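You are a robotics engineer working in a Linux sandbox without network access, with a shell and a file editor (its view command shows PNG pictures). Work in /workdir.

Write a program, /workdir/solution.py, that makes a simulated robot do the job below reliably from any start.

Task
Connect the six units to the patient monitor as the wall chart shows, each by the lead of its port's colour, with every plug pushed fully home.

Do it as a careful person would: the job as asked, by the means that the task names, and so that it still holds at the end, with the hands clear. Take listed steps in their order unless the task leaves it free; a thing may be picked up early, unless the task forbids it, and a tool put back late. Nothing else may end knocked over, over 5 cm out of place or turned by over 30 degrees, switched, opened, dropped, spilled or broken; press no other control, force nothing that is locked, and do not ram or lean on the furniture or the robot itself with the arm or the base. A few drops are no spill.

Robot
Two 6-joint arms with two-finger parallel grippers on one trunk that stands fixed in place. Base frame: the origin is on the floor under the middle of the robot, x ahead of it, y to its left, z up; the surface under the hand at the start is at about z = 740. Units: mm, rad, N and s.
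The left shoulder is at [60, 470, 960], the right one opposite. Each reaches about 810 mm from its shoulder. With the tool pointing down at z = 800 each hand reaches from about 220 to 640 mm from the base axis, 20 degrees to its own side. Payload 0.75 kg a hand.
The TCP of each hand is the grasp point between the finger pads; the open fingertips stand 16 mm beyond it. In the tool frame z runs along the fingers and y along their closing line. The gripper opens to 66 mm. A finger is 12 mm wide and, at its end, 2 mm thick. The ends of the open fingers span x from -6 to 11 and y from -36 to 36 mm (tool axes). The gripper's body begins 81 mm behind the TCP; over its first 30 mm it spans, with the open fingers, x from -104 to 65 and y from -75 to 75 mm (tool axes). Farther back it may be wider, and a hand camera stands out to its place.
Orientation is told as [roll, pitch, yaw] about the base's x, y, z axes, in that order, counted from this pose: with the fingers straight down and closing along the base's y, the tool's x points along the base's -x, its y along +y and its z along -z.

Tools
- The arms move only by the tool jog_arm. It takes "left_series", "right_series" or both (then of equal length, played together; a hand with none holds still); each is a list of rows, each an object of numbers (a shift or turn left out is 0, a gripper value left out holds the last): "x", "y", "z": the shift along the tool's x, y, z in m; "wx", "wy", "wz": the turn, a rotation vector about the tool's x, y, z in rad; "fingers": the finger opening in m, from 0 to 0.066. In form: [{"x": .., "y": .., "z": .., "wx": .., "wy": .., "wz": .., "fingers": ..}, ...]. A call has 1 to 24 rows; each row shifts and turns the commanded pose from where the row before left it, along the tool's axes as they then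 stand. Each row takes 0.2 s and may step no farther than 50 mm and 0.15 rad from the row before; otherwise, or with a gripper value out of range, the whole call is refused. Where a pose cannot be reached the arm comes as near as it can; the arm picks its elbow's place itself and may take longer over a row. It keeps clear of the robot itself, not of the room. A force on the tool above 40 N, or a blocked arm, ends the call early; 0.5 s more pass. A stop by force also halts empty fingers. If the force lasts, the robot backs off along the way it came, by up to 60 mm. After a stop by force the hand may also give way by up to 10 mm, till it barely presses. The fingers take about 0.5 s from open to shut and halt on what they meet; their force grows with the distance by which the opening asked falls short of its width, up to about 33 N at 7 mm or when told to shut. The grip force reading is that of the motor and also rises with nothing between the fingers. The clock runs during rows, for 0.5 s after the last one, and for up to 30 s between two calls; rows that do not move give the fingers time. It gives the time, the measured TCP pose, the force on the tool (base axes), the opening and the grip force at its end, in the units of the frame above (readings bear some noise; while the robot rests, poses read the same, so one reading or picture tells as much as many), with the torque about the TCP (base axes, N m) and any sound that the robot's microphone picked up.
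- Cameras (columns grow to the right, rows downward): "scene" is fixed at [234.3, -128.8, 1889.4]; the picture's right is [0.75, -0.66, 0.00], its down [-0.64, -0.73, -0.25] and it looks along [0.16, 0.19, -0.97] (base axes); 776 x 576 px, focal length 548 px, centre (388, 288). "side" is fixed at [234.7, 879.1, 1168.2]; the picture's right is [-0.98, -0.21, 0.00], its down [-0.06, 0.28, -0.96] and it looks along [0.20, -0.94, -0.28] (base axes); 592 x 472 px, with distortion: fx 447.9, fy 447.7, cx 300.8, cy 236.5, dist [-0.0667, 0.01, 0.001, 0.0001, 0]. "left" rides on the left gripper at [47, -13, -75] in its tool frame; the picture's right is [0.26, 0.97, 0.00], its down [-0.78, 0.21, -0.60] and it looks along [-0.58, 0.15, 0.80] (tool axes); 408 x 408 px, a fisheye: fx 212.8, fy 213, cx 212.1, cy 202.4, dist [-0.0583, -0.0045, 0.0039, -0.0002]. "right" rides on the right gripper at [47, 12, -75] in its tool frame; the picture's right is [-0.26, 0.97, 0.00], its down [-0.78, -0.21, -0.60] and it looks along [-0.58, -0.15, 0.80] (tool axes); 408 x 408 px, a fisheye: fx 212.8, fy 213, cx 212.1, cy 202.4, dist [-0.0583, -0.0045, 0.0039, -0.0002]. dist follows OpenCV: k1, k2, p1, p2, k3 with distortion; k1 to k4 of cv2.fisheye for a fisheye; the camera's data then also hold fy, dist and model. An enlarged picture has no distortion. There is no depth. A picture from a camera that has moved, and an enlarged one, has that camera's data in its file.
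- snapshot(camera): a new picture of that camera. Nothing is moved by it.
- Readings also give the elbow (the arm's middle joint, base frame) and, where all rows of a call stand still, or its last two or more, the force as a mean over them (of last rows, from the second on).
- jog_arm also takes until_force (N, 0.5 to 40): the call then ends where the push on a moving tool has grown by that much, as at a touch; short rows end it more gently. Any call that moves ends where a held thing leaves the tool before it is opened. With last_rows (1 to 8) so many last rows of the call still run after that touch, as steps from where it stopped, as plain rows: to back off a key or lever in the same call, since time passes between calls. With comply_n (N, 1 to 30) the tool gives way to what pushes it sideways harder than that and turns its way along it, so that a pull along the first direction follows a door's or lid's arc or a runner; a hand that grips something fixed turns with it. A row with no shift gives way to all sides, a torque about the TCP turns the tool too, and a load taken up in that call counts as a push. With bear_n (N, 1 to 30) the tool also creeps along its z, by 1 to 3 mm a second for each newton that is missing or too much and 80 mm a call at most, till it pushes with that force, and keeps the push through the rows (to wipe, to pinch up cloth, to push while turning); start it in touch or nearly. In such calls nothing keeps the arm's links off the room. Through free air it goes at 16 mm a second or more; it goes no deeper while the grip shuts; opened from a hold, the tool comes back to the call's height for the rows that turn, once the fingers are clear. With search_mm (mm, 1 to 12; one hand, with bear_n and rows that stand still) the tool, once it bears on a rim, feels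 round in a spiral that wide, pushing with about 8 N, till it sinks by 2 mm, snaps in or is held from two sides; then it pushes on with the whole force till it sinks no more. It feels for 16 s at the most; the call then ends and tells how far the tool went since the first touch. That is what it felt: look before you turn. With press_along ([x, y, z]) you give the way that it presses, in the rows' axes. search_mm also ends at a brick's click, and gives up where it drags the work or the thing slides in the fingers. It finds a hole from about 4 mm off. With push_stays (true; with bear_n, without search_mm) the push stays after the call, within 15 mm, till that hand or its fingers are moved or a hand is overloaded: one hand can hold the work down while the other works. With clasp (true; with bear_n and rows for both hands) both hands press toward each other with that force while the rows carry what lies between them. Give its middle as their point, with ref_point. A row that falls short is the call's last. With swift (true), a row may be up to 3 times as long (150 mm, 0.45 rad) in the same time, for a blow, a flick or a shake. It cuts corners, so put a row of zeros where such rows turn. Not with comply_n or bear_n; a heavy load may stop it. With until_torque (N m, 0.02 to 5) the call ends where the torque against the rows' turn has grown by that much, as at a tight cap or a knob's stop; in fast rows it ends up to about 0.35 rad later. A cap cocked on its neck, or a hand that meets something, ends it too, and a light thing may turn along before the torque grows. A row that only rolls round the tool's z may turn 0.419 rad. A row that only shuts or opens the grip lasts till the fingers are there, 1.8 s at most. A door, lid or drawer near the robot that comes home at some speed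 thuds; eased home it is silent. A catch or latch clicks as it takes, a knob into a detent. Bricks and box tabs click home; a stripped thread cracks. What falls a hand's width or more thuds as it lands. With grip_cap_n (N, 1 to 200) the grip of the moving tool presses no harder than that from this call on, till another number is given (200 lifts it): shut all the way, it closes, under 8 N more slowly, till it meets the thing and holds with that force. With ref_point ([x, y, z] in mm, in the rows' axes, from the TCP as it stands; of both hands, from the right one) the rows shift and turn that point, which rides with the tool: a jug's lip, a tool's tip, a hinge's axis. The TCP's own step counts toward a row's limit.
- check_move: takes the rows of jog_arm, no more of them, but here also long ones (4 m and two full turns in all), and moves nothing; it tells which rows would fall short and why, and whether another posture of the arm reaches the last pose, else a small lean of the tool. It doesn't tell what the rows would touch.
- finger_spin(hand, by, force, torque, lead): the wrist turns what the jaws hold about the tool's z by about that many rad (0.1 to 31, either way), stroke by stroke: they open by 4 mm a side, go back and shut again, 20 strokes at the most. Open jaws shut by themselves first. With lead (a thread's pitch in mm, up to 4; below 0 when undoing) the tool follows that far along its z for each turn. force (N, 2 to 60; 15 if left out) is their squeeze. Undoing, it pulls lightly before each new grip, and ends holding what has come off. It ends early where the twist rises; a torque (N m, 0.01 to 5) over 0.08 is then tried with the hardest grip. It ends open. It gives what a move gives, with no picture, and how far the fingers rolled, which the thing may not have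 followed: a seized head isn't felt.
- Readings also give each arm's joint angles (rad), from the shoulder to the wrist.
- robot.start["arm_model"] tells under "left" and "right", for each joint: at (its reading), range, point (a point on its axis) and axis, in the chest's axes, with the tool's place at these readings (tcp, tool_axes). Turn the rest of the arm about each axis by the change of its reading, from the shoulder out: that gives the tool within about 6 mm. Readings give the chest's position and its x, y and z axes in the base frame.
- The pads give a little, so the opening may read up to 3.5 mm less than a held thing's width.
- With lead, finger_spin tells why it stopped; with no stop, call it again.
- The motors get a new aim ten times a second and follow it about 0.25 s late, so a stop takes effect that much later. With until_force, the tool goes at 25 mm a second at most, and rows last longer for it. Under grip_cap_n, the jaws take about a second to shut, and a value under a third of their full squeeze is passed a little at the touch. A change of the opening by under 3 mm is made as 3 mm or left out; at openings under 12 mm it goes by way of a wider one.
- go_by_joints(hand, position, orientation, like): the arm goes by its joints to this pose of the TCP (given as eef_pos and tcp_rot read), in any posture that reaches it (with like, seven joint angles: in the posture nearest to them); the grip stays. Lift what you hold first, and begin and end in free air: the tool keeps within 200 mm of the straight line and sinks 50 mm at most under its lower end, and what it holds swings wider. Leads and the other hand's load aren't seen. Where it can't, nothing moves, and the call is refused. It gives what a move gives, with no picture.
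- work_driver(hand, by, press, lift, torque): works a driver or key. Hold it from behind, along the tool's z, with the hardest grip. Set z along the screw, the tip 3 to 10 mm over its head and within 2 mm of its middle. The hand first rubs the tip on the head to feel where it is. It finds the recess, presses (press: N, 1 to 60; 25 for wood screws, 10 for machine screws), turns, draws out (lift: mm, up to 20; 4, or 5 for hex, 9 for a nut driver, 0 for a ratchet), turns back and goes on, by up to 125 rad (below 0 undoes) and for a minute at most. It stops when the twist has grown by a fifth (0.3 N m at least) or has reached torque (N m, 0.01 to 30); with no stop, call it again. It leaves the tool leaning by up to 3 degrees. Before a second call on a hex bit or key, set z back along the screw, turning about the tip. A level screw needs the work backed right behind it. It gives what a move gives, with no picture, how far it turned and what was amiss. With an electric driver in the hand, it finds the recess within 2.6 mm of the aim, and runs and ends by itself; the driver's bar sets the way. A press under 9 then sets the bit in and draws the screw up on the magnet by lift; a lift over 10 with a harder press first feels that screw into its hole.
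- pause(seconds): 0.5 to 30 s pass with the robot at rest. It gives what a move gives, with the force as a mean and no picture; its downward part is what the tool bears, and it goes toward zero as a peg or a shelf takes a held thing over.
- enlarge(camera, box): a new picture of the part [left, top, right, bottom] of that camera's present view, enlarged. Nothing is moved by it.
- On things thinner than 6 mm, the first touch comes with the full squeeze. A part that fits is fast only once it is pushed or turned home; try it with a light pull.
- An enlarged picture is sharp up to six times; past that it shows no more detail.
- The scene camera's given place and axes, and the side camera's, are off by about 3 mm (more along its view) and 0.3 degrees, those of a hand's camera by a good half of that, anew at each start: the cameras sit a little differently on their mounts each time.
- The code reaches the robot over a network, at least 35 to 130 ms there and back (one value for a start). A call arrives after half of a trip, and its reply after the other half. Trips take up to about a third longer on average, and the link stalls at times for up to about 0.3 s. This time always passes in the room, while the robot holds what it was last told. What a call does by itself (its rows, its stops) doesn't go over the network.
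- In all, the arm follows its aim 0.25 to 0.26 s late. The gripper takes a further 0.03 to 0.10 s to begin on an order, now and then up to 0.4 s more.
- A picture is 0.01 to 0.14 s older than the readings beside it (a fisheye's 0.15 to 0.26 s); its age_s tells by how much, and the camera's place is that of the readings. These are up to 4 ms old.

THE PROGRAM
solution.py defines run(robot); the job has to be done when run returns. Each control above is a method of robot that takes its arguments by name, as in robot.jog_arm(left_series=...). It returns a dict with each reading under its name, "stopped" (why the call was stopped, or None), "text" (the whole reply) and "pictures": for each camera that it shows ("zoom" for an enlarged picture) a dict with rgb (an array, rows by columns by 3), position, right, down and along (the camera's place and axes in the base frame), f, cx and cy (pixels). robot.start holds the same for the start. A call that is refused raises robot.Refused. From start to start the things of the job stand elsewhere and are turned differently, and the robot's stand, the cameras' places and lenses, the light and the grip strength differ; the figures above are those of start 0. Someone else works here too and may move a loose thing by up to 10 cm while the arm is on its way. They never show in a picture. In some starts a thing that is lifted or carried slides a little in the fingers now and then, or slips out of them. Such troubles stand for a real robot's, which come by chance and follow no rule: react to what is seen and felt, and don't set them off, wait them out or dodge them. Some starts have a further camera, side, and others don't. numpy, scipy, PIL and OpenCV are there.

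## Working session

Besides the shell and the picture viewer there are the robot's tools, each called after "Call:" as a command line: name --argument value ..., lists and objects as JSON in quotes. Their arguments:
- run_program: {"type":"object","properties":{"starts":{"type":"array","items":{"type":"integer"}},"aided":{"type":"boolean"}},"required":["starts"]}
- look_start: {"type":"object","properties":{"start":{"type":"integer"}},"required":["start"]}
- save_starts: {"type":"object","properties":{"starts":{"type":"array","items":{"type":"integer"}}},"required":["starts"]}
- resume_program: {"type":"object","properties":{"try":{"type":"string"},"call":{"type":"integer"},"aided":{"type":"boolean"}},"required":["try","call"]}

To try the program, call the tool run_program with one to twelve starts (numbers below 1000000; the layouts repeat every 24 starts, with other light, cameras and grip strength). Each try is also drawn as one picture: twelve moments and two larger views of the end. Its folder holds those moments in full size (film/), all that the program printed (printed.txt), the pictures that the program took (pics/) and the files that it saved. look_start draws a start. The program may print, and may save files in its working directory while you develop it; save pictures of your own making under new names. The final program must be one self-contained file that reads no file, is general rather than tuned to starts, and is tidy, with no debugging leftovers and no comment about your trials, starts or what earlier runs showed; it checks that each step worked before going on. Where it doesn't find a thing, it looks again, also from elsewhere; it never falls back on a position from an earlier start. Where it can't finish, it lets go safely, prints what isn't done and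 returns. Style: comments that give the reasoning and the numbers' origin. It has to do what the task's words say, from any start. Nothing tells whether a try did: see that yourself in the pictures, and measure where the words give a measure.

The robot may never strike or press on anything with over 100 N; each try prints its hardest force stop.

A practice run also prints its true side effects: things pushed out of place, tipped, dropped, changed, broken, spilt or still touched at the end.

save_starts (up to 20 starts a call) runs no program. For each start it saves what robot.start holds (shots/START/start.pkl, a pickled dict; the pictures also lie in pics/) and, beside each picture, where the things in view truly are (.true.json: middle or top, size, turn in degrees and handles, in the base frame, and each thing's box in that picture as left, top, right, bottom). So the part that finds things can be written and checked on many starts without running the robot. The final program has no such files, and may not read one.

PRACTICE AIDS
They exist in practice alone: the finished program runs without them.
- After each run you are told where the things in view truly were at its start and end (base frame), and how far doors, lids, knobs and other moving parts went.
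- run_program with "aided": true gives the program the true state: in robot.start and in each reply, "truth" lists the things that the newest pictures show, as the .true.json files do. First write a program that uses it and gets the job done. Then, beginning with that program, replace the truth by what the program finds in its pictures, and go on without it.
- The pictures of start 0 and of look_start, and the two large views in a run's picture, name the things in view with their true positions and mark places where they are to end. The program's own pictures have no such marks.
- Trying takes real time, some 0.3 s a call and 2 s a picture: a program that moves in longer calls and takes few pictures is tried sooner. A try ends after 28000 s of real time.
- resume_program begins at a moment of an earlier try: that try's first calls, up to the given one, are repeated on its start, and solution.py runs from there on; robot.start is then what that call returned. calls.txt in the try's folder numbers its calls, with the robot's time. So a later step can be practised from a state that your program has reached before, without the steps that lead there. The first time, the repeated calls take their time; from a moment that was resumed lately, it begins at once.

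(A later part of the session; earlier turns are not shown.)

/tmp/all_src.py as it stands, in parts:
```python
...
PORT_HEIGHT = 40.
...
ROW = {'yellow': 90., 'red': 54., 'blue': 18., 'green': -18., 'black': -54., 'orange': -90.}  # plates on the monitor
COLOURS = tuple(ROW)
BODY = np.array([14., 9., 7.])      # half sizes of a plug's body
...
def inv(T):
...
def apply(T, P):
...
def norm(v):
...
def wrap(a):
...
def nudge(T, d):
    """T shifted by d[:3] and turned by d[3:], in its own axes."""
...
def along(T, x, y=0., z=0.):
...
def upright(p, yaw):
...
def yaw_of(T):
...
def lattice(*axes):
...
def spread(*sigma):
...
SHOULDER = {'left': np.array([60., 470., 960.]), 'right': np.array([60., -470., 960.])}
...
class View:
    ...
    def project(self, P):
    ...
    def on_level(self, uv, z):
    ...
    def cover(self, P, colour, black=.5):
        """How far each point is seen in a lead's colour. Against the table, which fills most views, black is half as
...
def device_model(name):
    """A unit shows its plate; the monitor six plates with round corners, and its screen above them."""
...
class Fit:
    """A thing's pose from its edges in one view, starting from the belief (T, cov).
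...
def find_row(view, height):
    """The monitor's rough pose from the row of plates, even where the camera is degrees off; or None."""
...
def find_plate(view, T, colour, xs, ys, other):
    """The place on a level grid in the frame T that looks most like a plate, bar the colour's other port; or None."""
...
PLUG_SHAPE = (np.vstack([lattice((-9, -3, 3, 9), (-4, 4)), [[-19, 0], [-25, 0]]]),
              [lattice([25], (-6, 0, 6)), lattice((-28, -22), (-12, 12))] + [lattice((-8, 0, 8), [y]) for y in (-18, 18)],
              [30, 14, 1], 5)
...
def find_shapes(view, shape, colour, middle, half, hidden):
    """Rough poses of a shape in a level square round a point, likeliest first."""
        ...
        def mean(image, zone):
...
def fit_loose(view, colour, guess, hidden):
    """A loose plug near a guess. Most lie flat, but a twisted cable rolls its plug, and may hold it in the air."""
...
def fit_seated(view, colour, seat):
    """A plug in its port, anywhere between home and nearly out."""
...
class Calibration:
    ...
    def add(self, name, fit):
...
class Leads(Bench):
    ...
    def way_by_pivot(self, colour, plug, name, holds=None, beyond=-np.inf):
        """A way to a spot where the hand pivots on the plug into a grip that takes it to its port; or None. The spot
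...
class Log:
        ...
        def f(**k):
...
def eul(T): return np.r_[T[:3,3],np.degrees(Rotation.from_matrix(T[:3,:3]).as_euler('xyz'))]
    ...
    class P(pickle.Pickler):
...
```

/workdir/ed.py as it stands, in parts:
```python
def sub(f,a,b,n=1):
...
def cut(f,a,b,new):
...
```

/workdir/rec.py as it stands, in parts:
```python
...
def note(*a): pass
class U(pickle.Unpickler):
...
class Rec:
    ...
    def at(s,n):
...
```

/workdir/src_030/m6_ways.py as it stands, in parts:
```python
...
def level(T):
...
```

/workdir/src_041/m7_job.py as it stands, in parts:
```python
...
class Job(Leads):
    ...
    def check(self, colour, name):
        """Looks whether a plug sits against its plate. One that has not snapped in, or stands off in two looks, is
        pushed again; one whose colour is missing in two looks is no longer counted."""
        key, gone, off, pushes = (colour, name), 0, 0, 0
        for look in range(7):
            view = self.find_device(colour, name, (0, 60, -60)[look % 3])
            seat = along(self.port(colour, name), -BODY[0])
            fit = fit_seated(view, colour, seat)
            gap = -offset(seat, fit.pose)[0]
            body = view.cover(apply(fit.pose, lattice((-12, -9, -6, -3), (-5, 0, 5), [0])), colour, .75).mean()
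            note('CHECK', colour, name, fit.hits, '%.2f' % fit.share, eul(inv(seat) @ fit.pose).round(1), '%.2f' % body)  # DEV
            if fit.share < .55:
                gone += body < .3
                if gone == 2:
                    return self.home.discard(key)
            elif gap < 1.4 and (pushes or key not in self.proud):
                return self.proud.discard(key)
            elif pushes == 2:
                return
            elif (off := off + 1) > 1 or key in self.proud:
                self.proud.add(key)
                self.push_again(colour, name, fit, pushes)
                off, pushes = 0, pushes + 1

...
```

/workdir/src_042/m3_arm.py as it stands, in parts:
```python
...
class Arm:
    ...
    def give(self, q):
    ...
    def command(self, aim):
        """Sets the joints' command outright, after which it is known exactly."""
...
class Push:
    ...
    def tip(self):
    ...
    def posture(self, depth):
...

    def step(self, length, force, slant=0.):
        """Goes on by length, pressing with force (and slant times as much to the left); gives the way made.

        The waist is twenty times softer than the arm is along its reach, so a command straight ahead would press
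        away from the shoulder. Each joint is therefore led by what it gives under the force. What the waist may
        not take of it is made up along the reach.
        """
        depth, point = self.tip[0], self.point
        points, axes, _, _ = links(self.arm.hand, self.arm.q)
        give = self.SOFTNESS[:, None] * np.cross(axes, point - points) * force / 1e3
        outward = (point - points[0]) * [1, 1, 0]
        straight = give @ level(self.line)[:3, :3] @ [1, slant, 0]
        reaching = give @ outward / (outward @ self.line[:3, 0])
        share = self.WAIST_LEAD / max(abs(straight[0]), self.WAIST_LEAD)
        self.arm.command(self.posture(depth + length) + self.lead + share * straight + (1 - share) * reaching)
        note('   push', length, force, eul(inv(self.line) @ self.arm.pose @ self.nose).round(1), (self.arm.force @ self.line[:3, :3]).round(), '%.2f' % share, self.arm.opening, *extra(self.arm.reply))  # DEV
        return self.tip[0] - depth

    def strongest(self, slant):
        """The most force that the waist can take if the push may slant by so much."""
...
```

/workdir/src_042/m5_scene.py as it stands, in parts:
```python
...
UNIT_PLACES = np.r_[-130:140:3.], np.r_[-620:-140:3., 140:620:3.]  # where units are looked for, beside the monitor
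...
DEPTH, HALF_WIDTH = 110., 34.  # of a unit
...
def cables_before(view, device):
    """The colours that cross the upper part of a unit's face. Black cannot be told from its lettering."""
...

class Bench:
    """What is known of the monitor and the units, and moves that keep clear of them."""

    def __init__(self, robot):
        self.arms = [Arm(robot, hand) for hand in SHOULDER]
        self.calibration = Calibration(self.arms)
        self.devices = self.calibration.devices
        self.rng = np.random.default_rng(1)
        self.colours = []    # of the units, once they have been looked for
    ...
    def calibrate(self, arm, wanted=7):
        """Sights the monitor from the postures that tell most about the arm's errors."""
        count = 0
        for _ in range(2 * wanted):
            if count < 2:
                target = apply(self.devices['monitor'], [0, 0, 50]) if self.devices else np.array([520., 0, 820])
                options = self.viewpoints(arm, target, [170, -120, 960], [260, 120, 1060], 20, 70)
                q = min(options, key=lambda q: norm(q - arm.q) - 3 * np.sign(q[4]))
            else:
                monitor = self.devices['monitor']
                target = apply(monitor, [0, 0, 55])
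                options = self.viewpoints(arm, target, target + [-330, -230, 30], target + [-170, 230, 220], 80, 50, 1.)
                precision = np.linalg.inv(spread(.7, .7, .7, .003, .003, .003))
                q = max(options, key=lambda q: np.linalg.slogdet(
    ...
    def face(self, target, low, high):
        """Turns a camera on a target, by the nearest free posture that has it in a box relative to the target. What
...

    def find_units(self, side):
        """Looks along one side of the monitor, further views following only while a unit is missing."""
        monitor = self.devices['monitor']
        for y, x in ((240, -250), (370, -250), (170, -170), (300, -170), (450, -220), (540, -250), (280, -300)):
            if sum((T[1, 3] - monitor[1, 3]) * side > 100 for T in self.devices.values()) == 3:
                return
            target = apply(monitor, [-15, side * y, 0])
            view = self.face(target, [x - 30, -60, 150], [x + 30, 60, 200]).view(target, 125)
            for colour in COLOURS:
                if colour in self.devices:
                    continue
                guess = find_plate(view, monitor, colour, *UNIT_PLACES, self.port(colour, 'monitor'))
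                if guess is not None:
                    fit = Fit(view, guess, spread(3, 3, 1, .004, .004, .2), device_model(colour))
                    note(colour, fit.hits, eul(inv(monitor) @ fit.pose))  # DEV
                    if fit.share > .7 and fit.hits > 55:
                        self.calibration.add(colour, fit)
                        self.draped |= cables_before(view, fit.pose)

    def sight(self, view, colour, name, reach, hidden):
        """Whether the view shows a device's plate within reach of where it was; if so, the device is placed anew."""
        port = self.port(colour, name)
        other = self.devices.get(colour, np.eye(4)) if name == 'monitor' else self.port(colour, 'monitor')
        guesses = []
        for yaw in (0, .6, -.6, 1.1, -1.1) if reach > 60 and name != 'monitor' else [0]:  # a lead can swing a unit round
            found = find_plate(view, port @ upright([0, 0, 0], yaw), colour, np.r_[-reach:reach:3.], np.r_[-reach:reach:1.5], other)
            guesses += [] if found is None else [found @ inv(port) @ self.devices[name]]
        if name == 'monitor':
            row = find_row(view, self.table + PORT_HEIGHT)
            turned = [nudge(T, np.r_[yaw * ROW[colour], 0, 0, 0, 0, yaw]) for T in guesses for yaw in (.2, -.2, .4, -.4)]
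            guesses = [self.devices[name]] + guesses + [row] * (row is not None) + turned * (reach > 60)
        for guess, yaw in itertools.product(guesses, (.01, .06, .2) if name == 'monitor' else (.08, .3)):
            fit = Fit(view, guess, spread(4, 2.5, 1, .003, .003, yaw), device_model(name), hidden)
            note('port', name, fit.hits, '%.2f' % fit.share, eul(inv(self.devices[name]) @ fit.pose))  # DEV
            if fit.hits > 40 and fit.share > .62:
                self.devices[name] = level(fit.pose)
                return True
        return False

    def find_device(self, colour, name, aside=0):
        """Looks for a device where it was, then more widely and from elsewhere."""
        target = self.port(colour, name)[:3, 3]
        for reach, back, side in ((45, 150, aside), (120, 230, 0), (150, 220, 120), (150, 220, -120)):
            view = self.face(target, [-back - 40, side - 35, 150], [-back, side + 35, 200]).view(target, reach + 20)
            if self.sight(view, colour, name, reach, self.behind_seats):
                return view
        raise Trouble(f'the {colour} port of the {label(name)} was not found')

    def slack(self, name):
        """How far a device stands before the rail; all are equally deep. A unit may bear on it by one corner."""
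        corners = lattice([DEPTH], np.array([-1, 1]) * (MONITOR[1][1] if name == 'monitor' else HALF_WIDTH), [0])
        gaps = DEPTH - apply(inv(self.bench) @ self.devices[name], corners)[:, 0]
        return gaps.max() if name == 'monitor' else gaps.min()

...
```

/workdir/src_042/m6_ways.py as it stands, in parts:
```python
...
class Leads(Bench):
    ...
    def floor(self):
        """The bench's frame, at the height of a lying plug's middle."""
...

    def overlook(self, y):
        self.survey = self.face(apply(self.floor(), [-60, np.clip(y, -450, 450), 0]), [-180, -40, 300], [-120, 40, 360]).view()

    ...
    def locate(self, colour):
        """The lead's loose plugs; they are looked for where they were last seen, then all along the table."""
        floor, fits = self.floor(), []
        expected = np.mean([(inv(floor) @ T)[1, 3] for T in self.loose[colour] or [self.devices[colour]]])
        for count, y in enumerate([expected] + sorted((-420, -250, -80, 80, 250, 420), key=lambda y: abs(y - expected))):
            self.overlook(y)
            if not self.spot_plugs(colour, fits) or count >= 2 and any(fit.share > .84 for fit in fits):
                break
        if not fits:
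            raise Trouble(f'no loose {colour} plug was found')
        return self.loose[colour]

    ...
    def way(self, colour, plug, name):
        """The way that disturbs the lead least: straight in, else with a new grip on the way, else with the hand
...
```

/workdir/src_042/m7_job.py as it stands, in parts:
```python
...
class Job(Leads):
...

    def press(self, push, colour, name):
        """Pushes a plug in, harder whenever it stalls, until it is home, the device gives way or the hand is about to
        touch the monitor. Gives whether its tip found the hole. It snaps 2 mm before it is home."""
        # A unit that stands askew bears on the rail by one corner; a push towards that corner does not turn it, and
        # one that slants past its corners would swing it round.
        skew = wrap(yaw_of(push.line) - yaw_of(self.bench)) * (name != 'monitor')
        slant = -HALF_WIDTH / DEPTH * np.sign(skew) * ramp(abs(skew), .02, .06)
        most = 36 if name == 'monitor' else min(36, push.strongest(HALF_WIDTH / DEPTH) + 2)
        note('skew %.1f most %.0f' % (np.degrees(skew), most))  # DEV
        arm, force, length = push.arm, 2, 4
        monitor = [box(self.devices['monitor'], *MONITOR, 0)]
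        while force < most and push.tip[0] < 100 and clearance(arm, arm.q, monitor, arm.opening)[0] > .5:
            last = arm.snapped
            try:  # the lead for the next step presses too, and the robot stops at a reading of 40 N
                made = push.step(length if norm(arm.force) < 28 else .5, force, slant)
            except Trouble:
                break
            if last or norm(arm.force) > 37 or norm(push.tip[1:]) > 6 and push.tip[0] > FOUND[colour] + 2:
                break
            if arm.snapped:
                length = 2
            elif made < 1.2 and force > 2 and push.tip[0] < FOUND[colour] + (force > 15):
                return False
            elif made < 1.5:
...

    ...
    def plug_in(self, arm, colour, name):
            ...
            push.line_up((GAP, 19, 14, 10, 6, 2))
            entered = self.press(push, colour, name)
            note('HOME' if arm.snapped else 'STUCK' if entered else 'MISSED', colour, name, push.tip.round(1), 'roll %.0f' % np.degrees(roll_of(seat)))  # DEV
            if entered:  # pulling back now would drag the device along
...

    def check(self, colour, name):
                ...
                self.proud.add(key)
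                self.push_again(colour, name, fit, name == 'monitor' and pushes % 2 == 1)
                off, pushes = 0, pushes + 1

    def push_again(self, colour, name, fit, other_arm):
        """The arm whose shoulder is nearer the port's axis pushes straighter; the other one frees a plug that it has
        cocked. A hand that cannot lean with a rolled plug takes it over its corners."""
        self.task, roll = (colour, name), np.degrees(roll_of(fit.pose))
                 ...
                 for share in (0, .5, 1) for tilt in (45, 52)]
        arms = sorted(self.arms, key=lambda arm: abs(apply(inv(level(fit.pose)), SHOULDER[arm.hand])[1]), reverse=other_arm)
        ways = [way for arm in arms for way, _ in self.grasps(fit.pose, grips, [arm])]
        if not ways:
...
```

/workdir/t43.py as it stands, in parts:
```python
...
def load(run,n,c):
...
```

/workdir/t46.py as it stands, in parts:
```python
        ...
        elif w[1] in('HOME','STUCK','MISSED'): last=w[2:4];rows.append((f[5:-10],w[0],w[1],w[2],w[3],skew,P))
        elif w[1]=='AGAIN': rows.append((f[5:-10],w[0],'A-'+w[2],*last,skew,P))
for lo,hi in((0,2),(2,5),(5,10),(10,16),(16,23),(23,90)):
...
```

View /workdir/v/a.png

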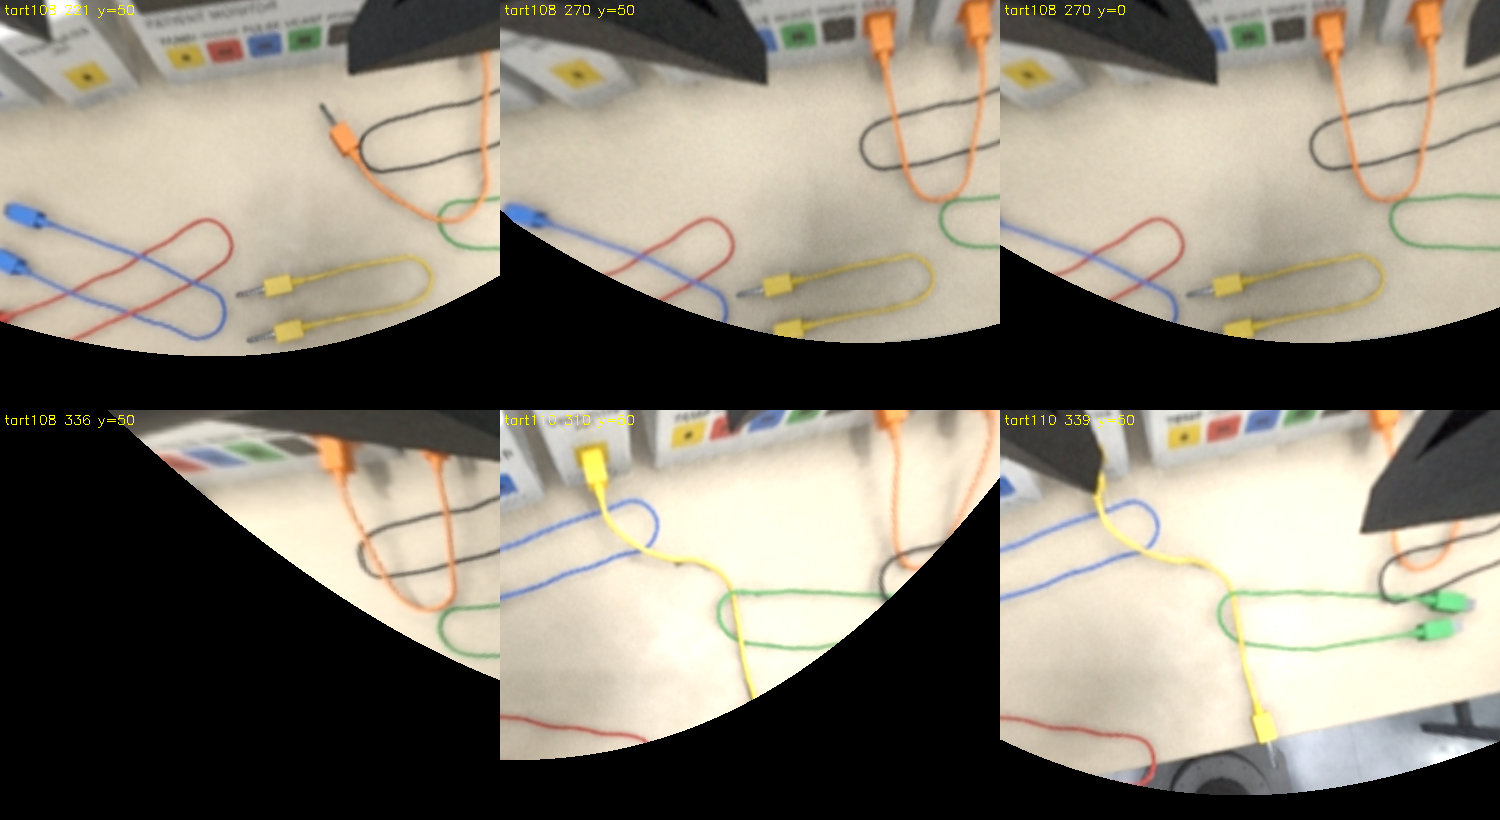

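```bash
cd /workdir && export OMP_NUM_THREADS=1; cat > e.py <<'E'
from ed import *
# calibration: look about
sub('m5_scene.py','''        for _ in range(2 * wanted):
            if count < 2:
                target = apply(self.devices['monitor'], [0, 0, 50]) if self.devices else np.array([520., 0, 820])''','''        for aside in np.resize([0, 110, -110, 200, -200], 2 * wanted):
            if count < 2:
                target = apply(self.devices['monitor'], [0, 0, 50]) if self.devices else np.array([520., aside, 820])''')
cut('m5_scene.py','    def find_units(self','    def find_device(self','''    def find_units(self, side):
        """Looks along one side of the monitor, further views following only while a unit is missing. A shadow can pass
        for the black plate, so that has to show in a second, nearer view too."""
        def fit_plate(view, colour, guess):
            fit = Fit(view, guess, spread(3, 3, 1, .004, .004, .2), device_model(colour))
            note(colour, fit.hits, '%.2f' % fit.share, eul(inv(monitor) @ fit.pose))  # DEV
            return fit if fit.share > .7 and fit.hits > 55 else None

        monitor = self.devices['monitor']
        for y, x in ((240, -250), (370, -250), (170, -170), (300, -170), (450, -220), (540, -250), (280, -300)):
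            if sum((T[1, 3] - monitor[1, 3]) * side > 100 for T in self.devices.values()) == 3:
                return
            target = apply(monitor, [-15, side * y, 0])
            view = self.face(target, [x - 30, -60, 150], [x + 30, 60, 200]).view(target, 125)
            for colour in sorted(set(COLOURS) - set(self.devices), reverse=True):
                guess = find_plate(view, monitor, colour, *UNIT_PLACES, self.port(colour, 'monitor'))
                if guess is None or any(abs(apply(inv(T), guess[:3, 3])[1]) < 50 for T in self.devices.values()):
                    continue
                fit = fit_plate(view, colour, guess)
                if fit and colour == 'black':
                    target = apply(monitor, np.minimum(apply(inv(monitor), guess[:3, 3]), [0, np.inf, 0]))
                    arm = self.face(target, [-200, -40, 110], [-150, 40, 200])
                    fit = fit_plate(arm.view(guess[:3, 3], 70), colour, fit.pose)
                if fit:
                    self.calibration.add(colour, fit)
                    self.draped |= cables_before(view, fit.pose)

    def guesses(self, view, colour, name, reach):
        """Rough poses of a device within reach of where it was. A lead can swing a unit round, and its plug then shows
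        best which way it faces."""
        def near_other(view, P):
            return norm((P - other[:3, 3])[..., :2]) < 40

        port, guesses = self.port(colour, name), []
        other = self.devices.get(colour, np.eye(4)) if name == 'monitor' else self.port(colour, 'monitor')
        for yaw in (0, .6, -.6, 1.1, -1.1) if reach > 60 and name != 'monitor' else [0]:
            found = find_plate(view, port @ upright([0, 0, 0], yaw), colour, np.r_[-reach:reach:3.], np.r_[-reach:reach:1.5], other)
            guesses += [] if found is None else [found @ inv(port) @ self.devices[name]]
        if name == 'monitor':
            row = find_row(view, self.table + PORT_HEIGHT)
            turned = [nudge(T, np.r_[yaw * ROW[colour], 0, 0, 0, 0, yaw]) for T in guesses for yaw in (.2, -.2, .4, -.4)]
            return [self.devices[name]] + guesses + [row] * (row is not None) + turned * (reach > 60)
        if (colour, name) in self.home:
            for hint in find_shapes(view, PLUG_SHAPE, colour, port[:3, 3], reach + 40, near_other)[:2]:
                plug = fit_loose(view, colour, hint, near_other).pose
                if abs((plug - port)[2, 3]) < 10:
                    guesses.append(along(upright(view.on_level(view.project(plug[:3, 3]), port[2, 3]), yaw_of(plug)), BODY[0]))
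        return guesses

    def sight(self, view, colour, name, reach, hidden):
        """Whether the view shows a device within reach of where it was; if so, the device is placed anew. The side of a
        plug can pass for part of a plate, so a plate that should be plugged has to show either its plug or all of itself."""
        before, yaws = self.devices[name], (.01, .06, .2) if name == 'monitor' else (.08, .3)
        for guess, yaw in itertools.product(self.guesses(view, colour, name, reach), yaws):
            self.devices[name] = guess  # with the plugs that hide part of it
            fit = Fit(view, guess, spread(4, 2.5, 1, .003, .003, yaw), device_model(name), hidden)
            note('port', name, fit.hits, '%.2f' % fit.share, eul(inv(before) @ fit.pose))  # DEV
            if fit.hits > 40 and fit.share > .62 and (
                    (name, name) not in self.home
                    or view.cover(apply(fit.pose, lattice((-24, -19, -14), (-5, 0, 5), [0])), colour, .75).mean() > .4
                    or Fit(view, fit.pose, spread(1, 1, .5, .003, .003, .02), device_model(name)).share > .8):
                self.devices[name] = level(fit.pose)
                return True
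        self.devices[name] = before
        return False

''')
# surveys nearer the front edge
sub('m6_ways.py','''    def overlook(self, y):
        self.survey = self.face(apply(self.floor(), [-60, np.clip(y, -450, 450), 0]), [-180, -40, 300], [-120, 40, 360]).view()''','''    def overlook(self, y, back=150):
        """Takes a whole picture from so far back of the ports; the steeper it is, the nearer to the robot it sees."""
        target = apply(self.floor(), [-60, np.clip(y, -450, 450), 0])
        self.survey = self.face(target, [-back - 30, -40, 300], [-back + 30, 40, 360]).view()''')
sub('m6_ways.py','''        for count, y in enumerate([expected] + sorted((-420, -250, -80, 80, 250, 420), key=lambda y: abs(y - expected))):
            self.overlook(y)''','''        elsewhere = sorted((-420, -250, -80, 80, 250, 420), key=lambda y: abs(y - expected))
        for count, y in enumerate(2 * [expected] + elsewhere):
            self.overlook(y, (150, 60)[count % 2])''')
# squaring up, pressing down
sub('m3_arm.py','''    def step(self, length, force, slant=0.):
        """Goes on by length, pressing with force (and slant times as much to the left); gives the way made.
''','''    def step(self, length, force, slant=0., down=0.):
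        """Goes on by length, pressing with force, slant times as much to the left and down N; gives the way made.
''')
sub('m3_arm.py','''        self.arm.command(self.posture(depth + length) + self.lead + share * straight + (1 - share) * reaching)''','''        lead = self.lead + share * straight + (1 - share) * reaching - give[:, 2] * down / force
        self.arm.command(self.posture(depth + length) + lead)''')
sub('m7_job.py','def press(self, push, colour, name):','def press(self, push, colour, name, daring=2):')
sub('m7_job.py','''        # one that slants past its corners would swing it round.
        skew = wrap(yaw_of(push.line) - yaw_of(self.bench)) * (name != 'monitor')''','''        # one that slants past its corners would swing it round. From 20 N on it would rear up, so it is held down.
        light = name != 'monitor'
        skew = self.skew(name) * light''')
sub('m7_job.py',"most = 36 if name == 'monitor' else min(36, push.strongest(HALF_WIDTH / DEPTH) + 2)","most = min(36, push.strongest(HALF_WIDTH / DEPTH) + daring) if light else 36")
sub('m7_job.py','force, slant)\n','force, slant, light * max(0, force - 14) / 4)\n')
sub('m7_job.py',"self.push_again(colour, name, fit, name == 'monitor' and pushes % 2 == 1)","self.push_again(colour, name, fit, pushes)")
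sub('m7_job.py','''    def push_again(self, colour, name, fit, other_arm):
        """The arm whose shoulder is nearer the port's axis pushes straighter; the other one frees a plug that it has
        cocked. A hand that cannot lean with a rolled plug takes it over its corners."""''','''    def square_up(self, push, name):
        """Swings a unit by its plug, about the corner that bears on the rail, until it stands flush."""
        skew = self.skew(name)
        corner, steps = along(self.devices[name], DEPTH, -HALF_WIDTH * np.sign(skew)), int(abs(skew) / .05) + 1
        swing = corner @ upright([0, 0, 0], -skew / steps) @ inv(corner)
        for _ in range(steps):
            push.line, self.devices[name] = swing @ push.line, swing @ self.devices[name]
            push.step(.5, 7)
        push.step(.5, 12)
        push.line = along(push.line, 0, push.tip[1])
        note('SQUARED %.1f' % np.degrees(skew))  # DEV

    def push_again(self, colour, name, fit, count):
        """The arm whose shoulder is nearer the port's axis pushes straighter; at the monitor the arms take turns, as
        each cocks the plug its own way. A hand that cannot lean with a rolled plug takes it over its corners."""''')
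sub('m7_job.py','''        arms = sorted(self.arms, key=lambda arm: abs(apply(inv(level(fit.pose)), SHOULDER[arm.hand])[1]), reverse=other_arm)''','''        arms = sorted(self.arms, key=lambda arm: abs(apply(inv(level(fit.pose)), SHOULDER[arm.hand])[1]),
                      reverse=name == 'monitor' and count % 2 == 1)''')
sub('m7_job.py','''        self.press(push, colour, name)
        note('AGAIN',''','''        if name != 'monitor' and abs(self.skew(name)) > .02 and push.strongest(HALF_WIDTH / DEPTH) < 40:
            self.square_up(push, name)
        self.press(push, colour, name, 2 + 3 * count)
        note('AGAIN', colour[:3] + '/' + name[:3],''')
sub('m5_scene.py','''    def slack(self, name):''','''    def skew(self, name):
        return wrap(yaw_of(self.devices[name]) - yaw_of(self.bench))

    def slack(self, name):''')
E
python3 e.py && sed -i "s/elif w\[1\]=='AGAIN': rows.append((f\[5:-10\],w\[0\],'A-'+w\[2\],\*last,skew,P))/elif w[1]=='AGAIN': rows.append((f[5:-10],w[0],'A-'+w[-1],*(w[2].split('\/') if len(w)>3 else last),skew,P))/" t46.py && cat > t48.py <<'E'
from rec import *
import time
def note2(*a): print('    ',*a)
for run,n,c in eval(sys.argv[1]):
    R=Rec(run);B=R.at(n);B.home.add((c,c));v=R.view(n,B);b=B.devices[c];t=time.time()
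    r=norm(v.eye-b[:3,3])*v.size[0]/2/v.f[0]
    ok=B.sight(v,c,c,45 if r<100 else 130,B.behind_seats);print(run,n,c,ok,eul(inv(b)@B.devices[c]).round(1),'%.1fs'%(time.time()-t))
    if ok:
        seat=along(B.port(c,c),-BODY[0]);f=fit_seated(v,c,seat);print('      check %.2f'%f.share,eul(inv(seat)@f.pose).round(1))
E
python3 t48.py "[('042_start110',n,'blue') for n in (822,824,826,828,830,832,836)]"; grep -n "port orange" runs/041_start78/notes.txt | awk '{print $1}' | cut -d: -f2 | uniq | tr '\n' ' '; grep -n "orange" runs/042_start102/notes.txt | tail -4
```

```text
042_start110 822 blue True [ 1.4 12.4 -0.1  0.   0.  88.2] 2.3s
      check 0.91 [-0.3  0.1 -0.   1.6 -0.2 -0.8]
042_start110 824 blue True [ 1.8 12.8 -0.9  0.   0.  88.7] 2.8s
      check 0.79 [-0.5  0.3 -0.   0.8 -0.1 -0.5]
042_start110 826 blue True [-0.9  0.1 -0.8  0.   0.  -1.4] 1.6s
      check 0.25 [-7.7 -0.9 -0.   0.8  0.  -0.1]
042_start110 828 blue False [0. 0. 0. 0. 0. 0.] 2.4s
042_start110 830 blue True [ 1.6 12.6 -0.8  0.   0.  88.8] 2.6s
      check 0.78 [-0.5  0.2 -0.1  1.  -0.1 -0.4]
042_start110 832 blue True [-1.3 -0.7 -0.   0.   0.  -1.6] 1.5s
      check 0.23 [-8.2 -0.8 -0.   0.8  0.  -0.1]
042_start110 836 blue False [0. 0. 0. 0. 0. 0.] 2.5s
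167 182 206 229 247 249 1037 1039 1041 1044 1072 1074 1076 1079 1107 1109 1111 1114 433:627 port orange 61 1.00 [ 0.21  0.16 -0.5  -0.01 -0.01 -0.31]
596:838 CHECK orange monitor 103 0.90 [-0.4  0.6 -0.  -0.2 -0.1 -0.3] 1.00
597:840 port orange 45 0.75 [ 0.    0.73 -0.55  0.   -0.01  0.1 ]
598:840 CHECK orange orange 143 0.97 [ -0.1   0.1  -0.1 -14.    0.1   0.7] 1.00
```

```bash
cd /workdir && export OMP_NUM_THREADS=1; cat > e.py <<'E'
from ed import *
cut('m5_scene.py','    def sight(self','    def find_device(self','''    def sight(self, view, colour, name, reach, hidden):
        """Whether the view shows a device within reach of where it was; if so, the device is placed anew."""
        before, yaws = self.devices[name], (.01, .06, .2) if name == 'monitor' else (.08, .3)
        for guess, yaw in itertools.product(self.guesses(view, colour, name, reach), yaws):
            self.devices[name] = guess  # with the plugs that hide part of it
            fit = Fit(view, guess, spread(4, 2.5, 1, .003, .003, yaw), device_model(name), hidden)
            note('port', name, fit.hits, '%.2f' % fit.share, eul(inv(before) @ fit.pose))  # DEV
            if fit.hits > 40 and fit.share > .62 and ((name, name) not in self.home or is_port(view, colour, fit.pose)):
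                self.devices[name] = level(fit.pose)
                return True
        self.devices[name] = before
        return False

''')
sub('m5_scene.py','''class Bench:''','''def is_port(view, colour, plate):
    """The side of a plug can pass for a plate; a true one has a plug before it, or shows all its edges and its hole."""
    if view.cover(apply(plate, lattice((-24, -19, -14), (-5, 0, 5), [0])), colour, .75).mean() > .4:
        return True
    filled = view.cover(apply(plate, lattice([0], (-1, 0, 1), (-1, 0, 1))), colour).mean() > .7 and colour != 'black'
    return not filled and Fit(view, plate, spread(1, 1, .5, .003, .003, .02), device_model(colour)).share > .85


class Bench:''')
E
python3 e.py; python3 t48.py "[('042_start110',n,'blue') for n in (826,832)]+[('041_start78',n,'orange') for n in (206,229,1037,1039,1041,1044)]+[('041_start95',n,'red') for n in (833,835)]"; grep "CHECK red red" runs/041_start95/notes.txt | head -3;  python3 pv.py 4 380 "041_start78:[1037,1039,1041,1044]"
```

```text
042_start110 826 blue False [0. 0. 0. 0. 0. 0.] 1.7s
042_start110 832 blue False [0. 0. 0. 0. 0. 0.] 1.6s
041_start78 206 orange True [ 0.6 -7.2 -0.1  0.   0.   3.1] 2.4s
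      check 0.84 [-10.7   0.6   0.  -29.7  -0.2  -0.4]
041_start78 229 orange True [ 5.5  1.4 -0.3  0.   0.  -1.3] 2.4s
      check 0.97 [-10.   -0.6  -0.1 -14.6   0.1   0.4]
041_start78 1037 orange False [0. 0. 0. 0. 0. 0.] 2.5s
041_start78 1039 orange True [-13.1  33.7   0.2   0.    0.  -39.1] 2.6s
      check 0.65 [-9.6  0.1  0.2 55.6 -0.2  0.1]
041_start78 1041 orange True [-13.6  34.5   0.4   0.    0.  -39.6] 2.6s
      check 0.82 [-10.4   0.1  -0.   -8.6  -0.    0.2]
041_start78 1044 orange False [0. 0. 0. 0. 0. 0.] 2.8s
041_start95 833 red True [  3.   37.9  -0.2   0.    0.  -13.9] 2.4s
      check 0.12 [-8.1 -0.  -0.  -0.8 -0.   0. ]
041_start95 835 red True [ 0.   0.  -0.   0.   0.   0.1] 2.4s
      check 0.16 [-7.5 -1.2  0.   1.1 -0.  -0.1]
833 CHECK red red 19 0.12 [-8.  -0.  -0.  -0.8 -0.   0. ] 0.00
835 CHECK red red 16 0.14 [-7.5 -1.2  0.   1.  -0.  -0.1] 0.00
1002 CHECK red red 100 0.88 [ 0.1 -0.1 -0.   0.3  0.2  0.1] 1.00
```

View /workdir/v/a.png

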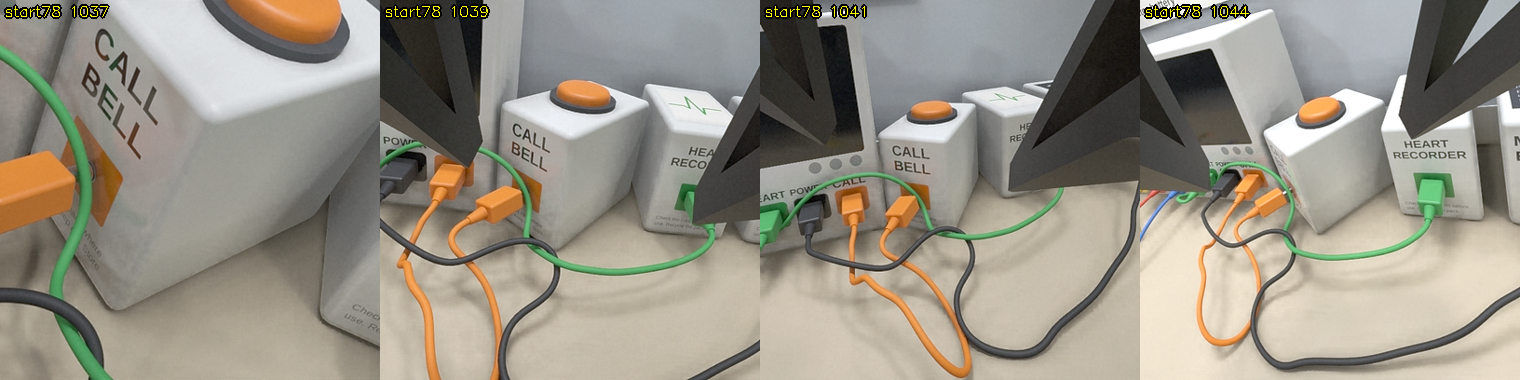

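```bash
cd /workdir && export OMP_NUM_THREADS=1; cat > e.py <<'E'
from ed import *
sub('m5_scene.py','any(abs(apply(inv(T), guess[:3, 3])[1]) < 50 for T in self.devices.values())','any(abs((T - guess)[:3, 3] @ monitor[:3, 1]) < 50 for T in self.devices.values())')
E
python3 e.py; cat > t49.py <<'E'
from rec import *
out={}
for d in sorted(glob.glob('runs/04[012]_start*')):
    st=sorted(glob.glob(d+'/state_*.pkl'),key=lambda f:int(f.split('_')[-1][:-4]))
    if not st: continue
    B=U(open(st[0],'rb')).load();m=B.devices['monitor'];P=np.array(sorted([apply(inv(m),T[:3,3])[[1,0]].tolist() for k,T in B.devices.items() if k!='monitor']))
    if len(P)==6: out[int(d.split('start')[1])%24]=(round(np.diff(P[:,0]).min()),round(P[:,1].min()),round(P[:,1].max()),round(m[1,3]))
print(dict(sorted(out.items())))
E
python3 t49.py; cat > t50.py <<'E'
from t43 import *
R,B=load('042_start110',644,'green');print([eul(T).round() for T in B.loose['green']],B.strayed)
pairs=B.pairs('green',B.loose['green']);plug,name=pairs[0];rng=np.random.default_rng(0)
for i in range(4):
    T=nudge(plug,rng.normal(0,[.5,.5,.5,.01,.01,.01]));print(show(B,B.way_by_pivot('green',T,name,beyond=440)))
E
python3 t50.py; ./nt.sh 042_start110 636 650
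```

```text
{0: (91, -52, -11, 38), 1: (92, -43, 63, 34), 2: (97, -57, -13, -23), 3: (82, -46, 29, 12), 4: (96, -31, -7, -17), 6: (87, -49, 0, 99), 7: (91, -70, 38, 36), 8: (88, -22, 0, 59), 9: (84, -14, 13, -36), 10: (88, -58, 41, -150), 11: (91, -57, 3, -42), 12: (101, -25, 17, 10), 13: (94, -32, 21, 21), 14: (89, -27, 50, 17), 15: (88, -33, 4, 43), 16: (96, -42, 25, 53), 17: (90, -35, 53, -119), 18: (89, -58, 49, 72), 19: (90, -29, 22, 116), 20: (96, -44, 29, -73), 21: (91, -40, 1, 5), 22: (34, -20, 101, 181), 23: (88, -61, 68, 107)}
[array([ 434., -159.,  743.,    1.,    5.,  -96.])] {'orange': np.False_, 'yellow': np.True_, 'blue': np.False_, 'red': np.False_, 'black': np.False_}
('right', [20, 0, 0, 6], [-119, -460, -88], 'pivot')
('right', [20, 0, 0, 6], [-119, -460, -88], 'pivot')
('right', [20, 0, 0, 6], [-119, -458, -88], 'pivot')
('right', [20, 0, 0, 6], [-118, -460, -88], 'pivot')
637 port green 96 1.00 [3.26 -4.81 1.95 -0.01 0.07 3.16]
642 fit green 72 0.91 [434, -159, 743, 1, 5, -96]
644 WAY green green [434 -159 743 1 5 -96] right [25 0 0 1] 
646 standoff 84 0.82 [2.9 -1.4 4.2 0.9 -3.5 0] [432 -162 747 2 2 -96]
646 beside 1.01
648 near 86 0.89 [-0.1 -0.2 0.8 -1 1.5 -0.2] [432.3 -161.4 748 1 4.5 -96.4]
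```

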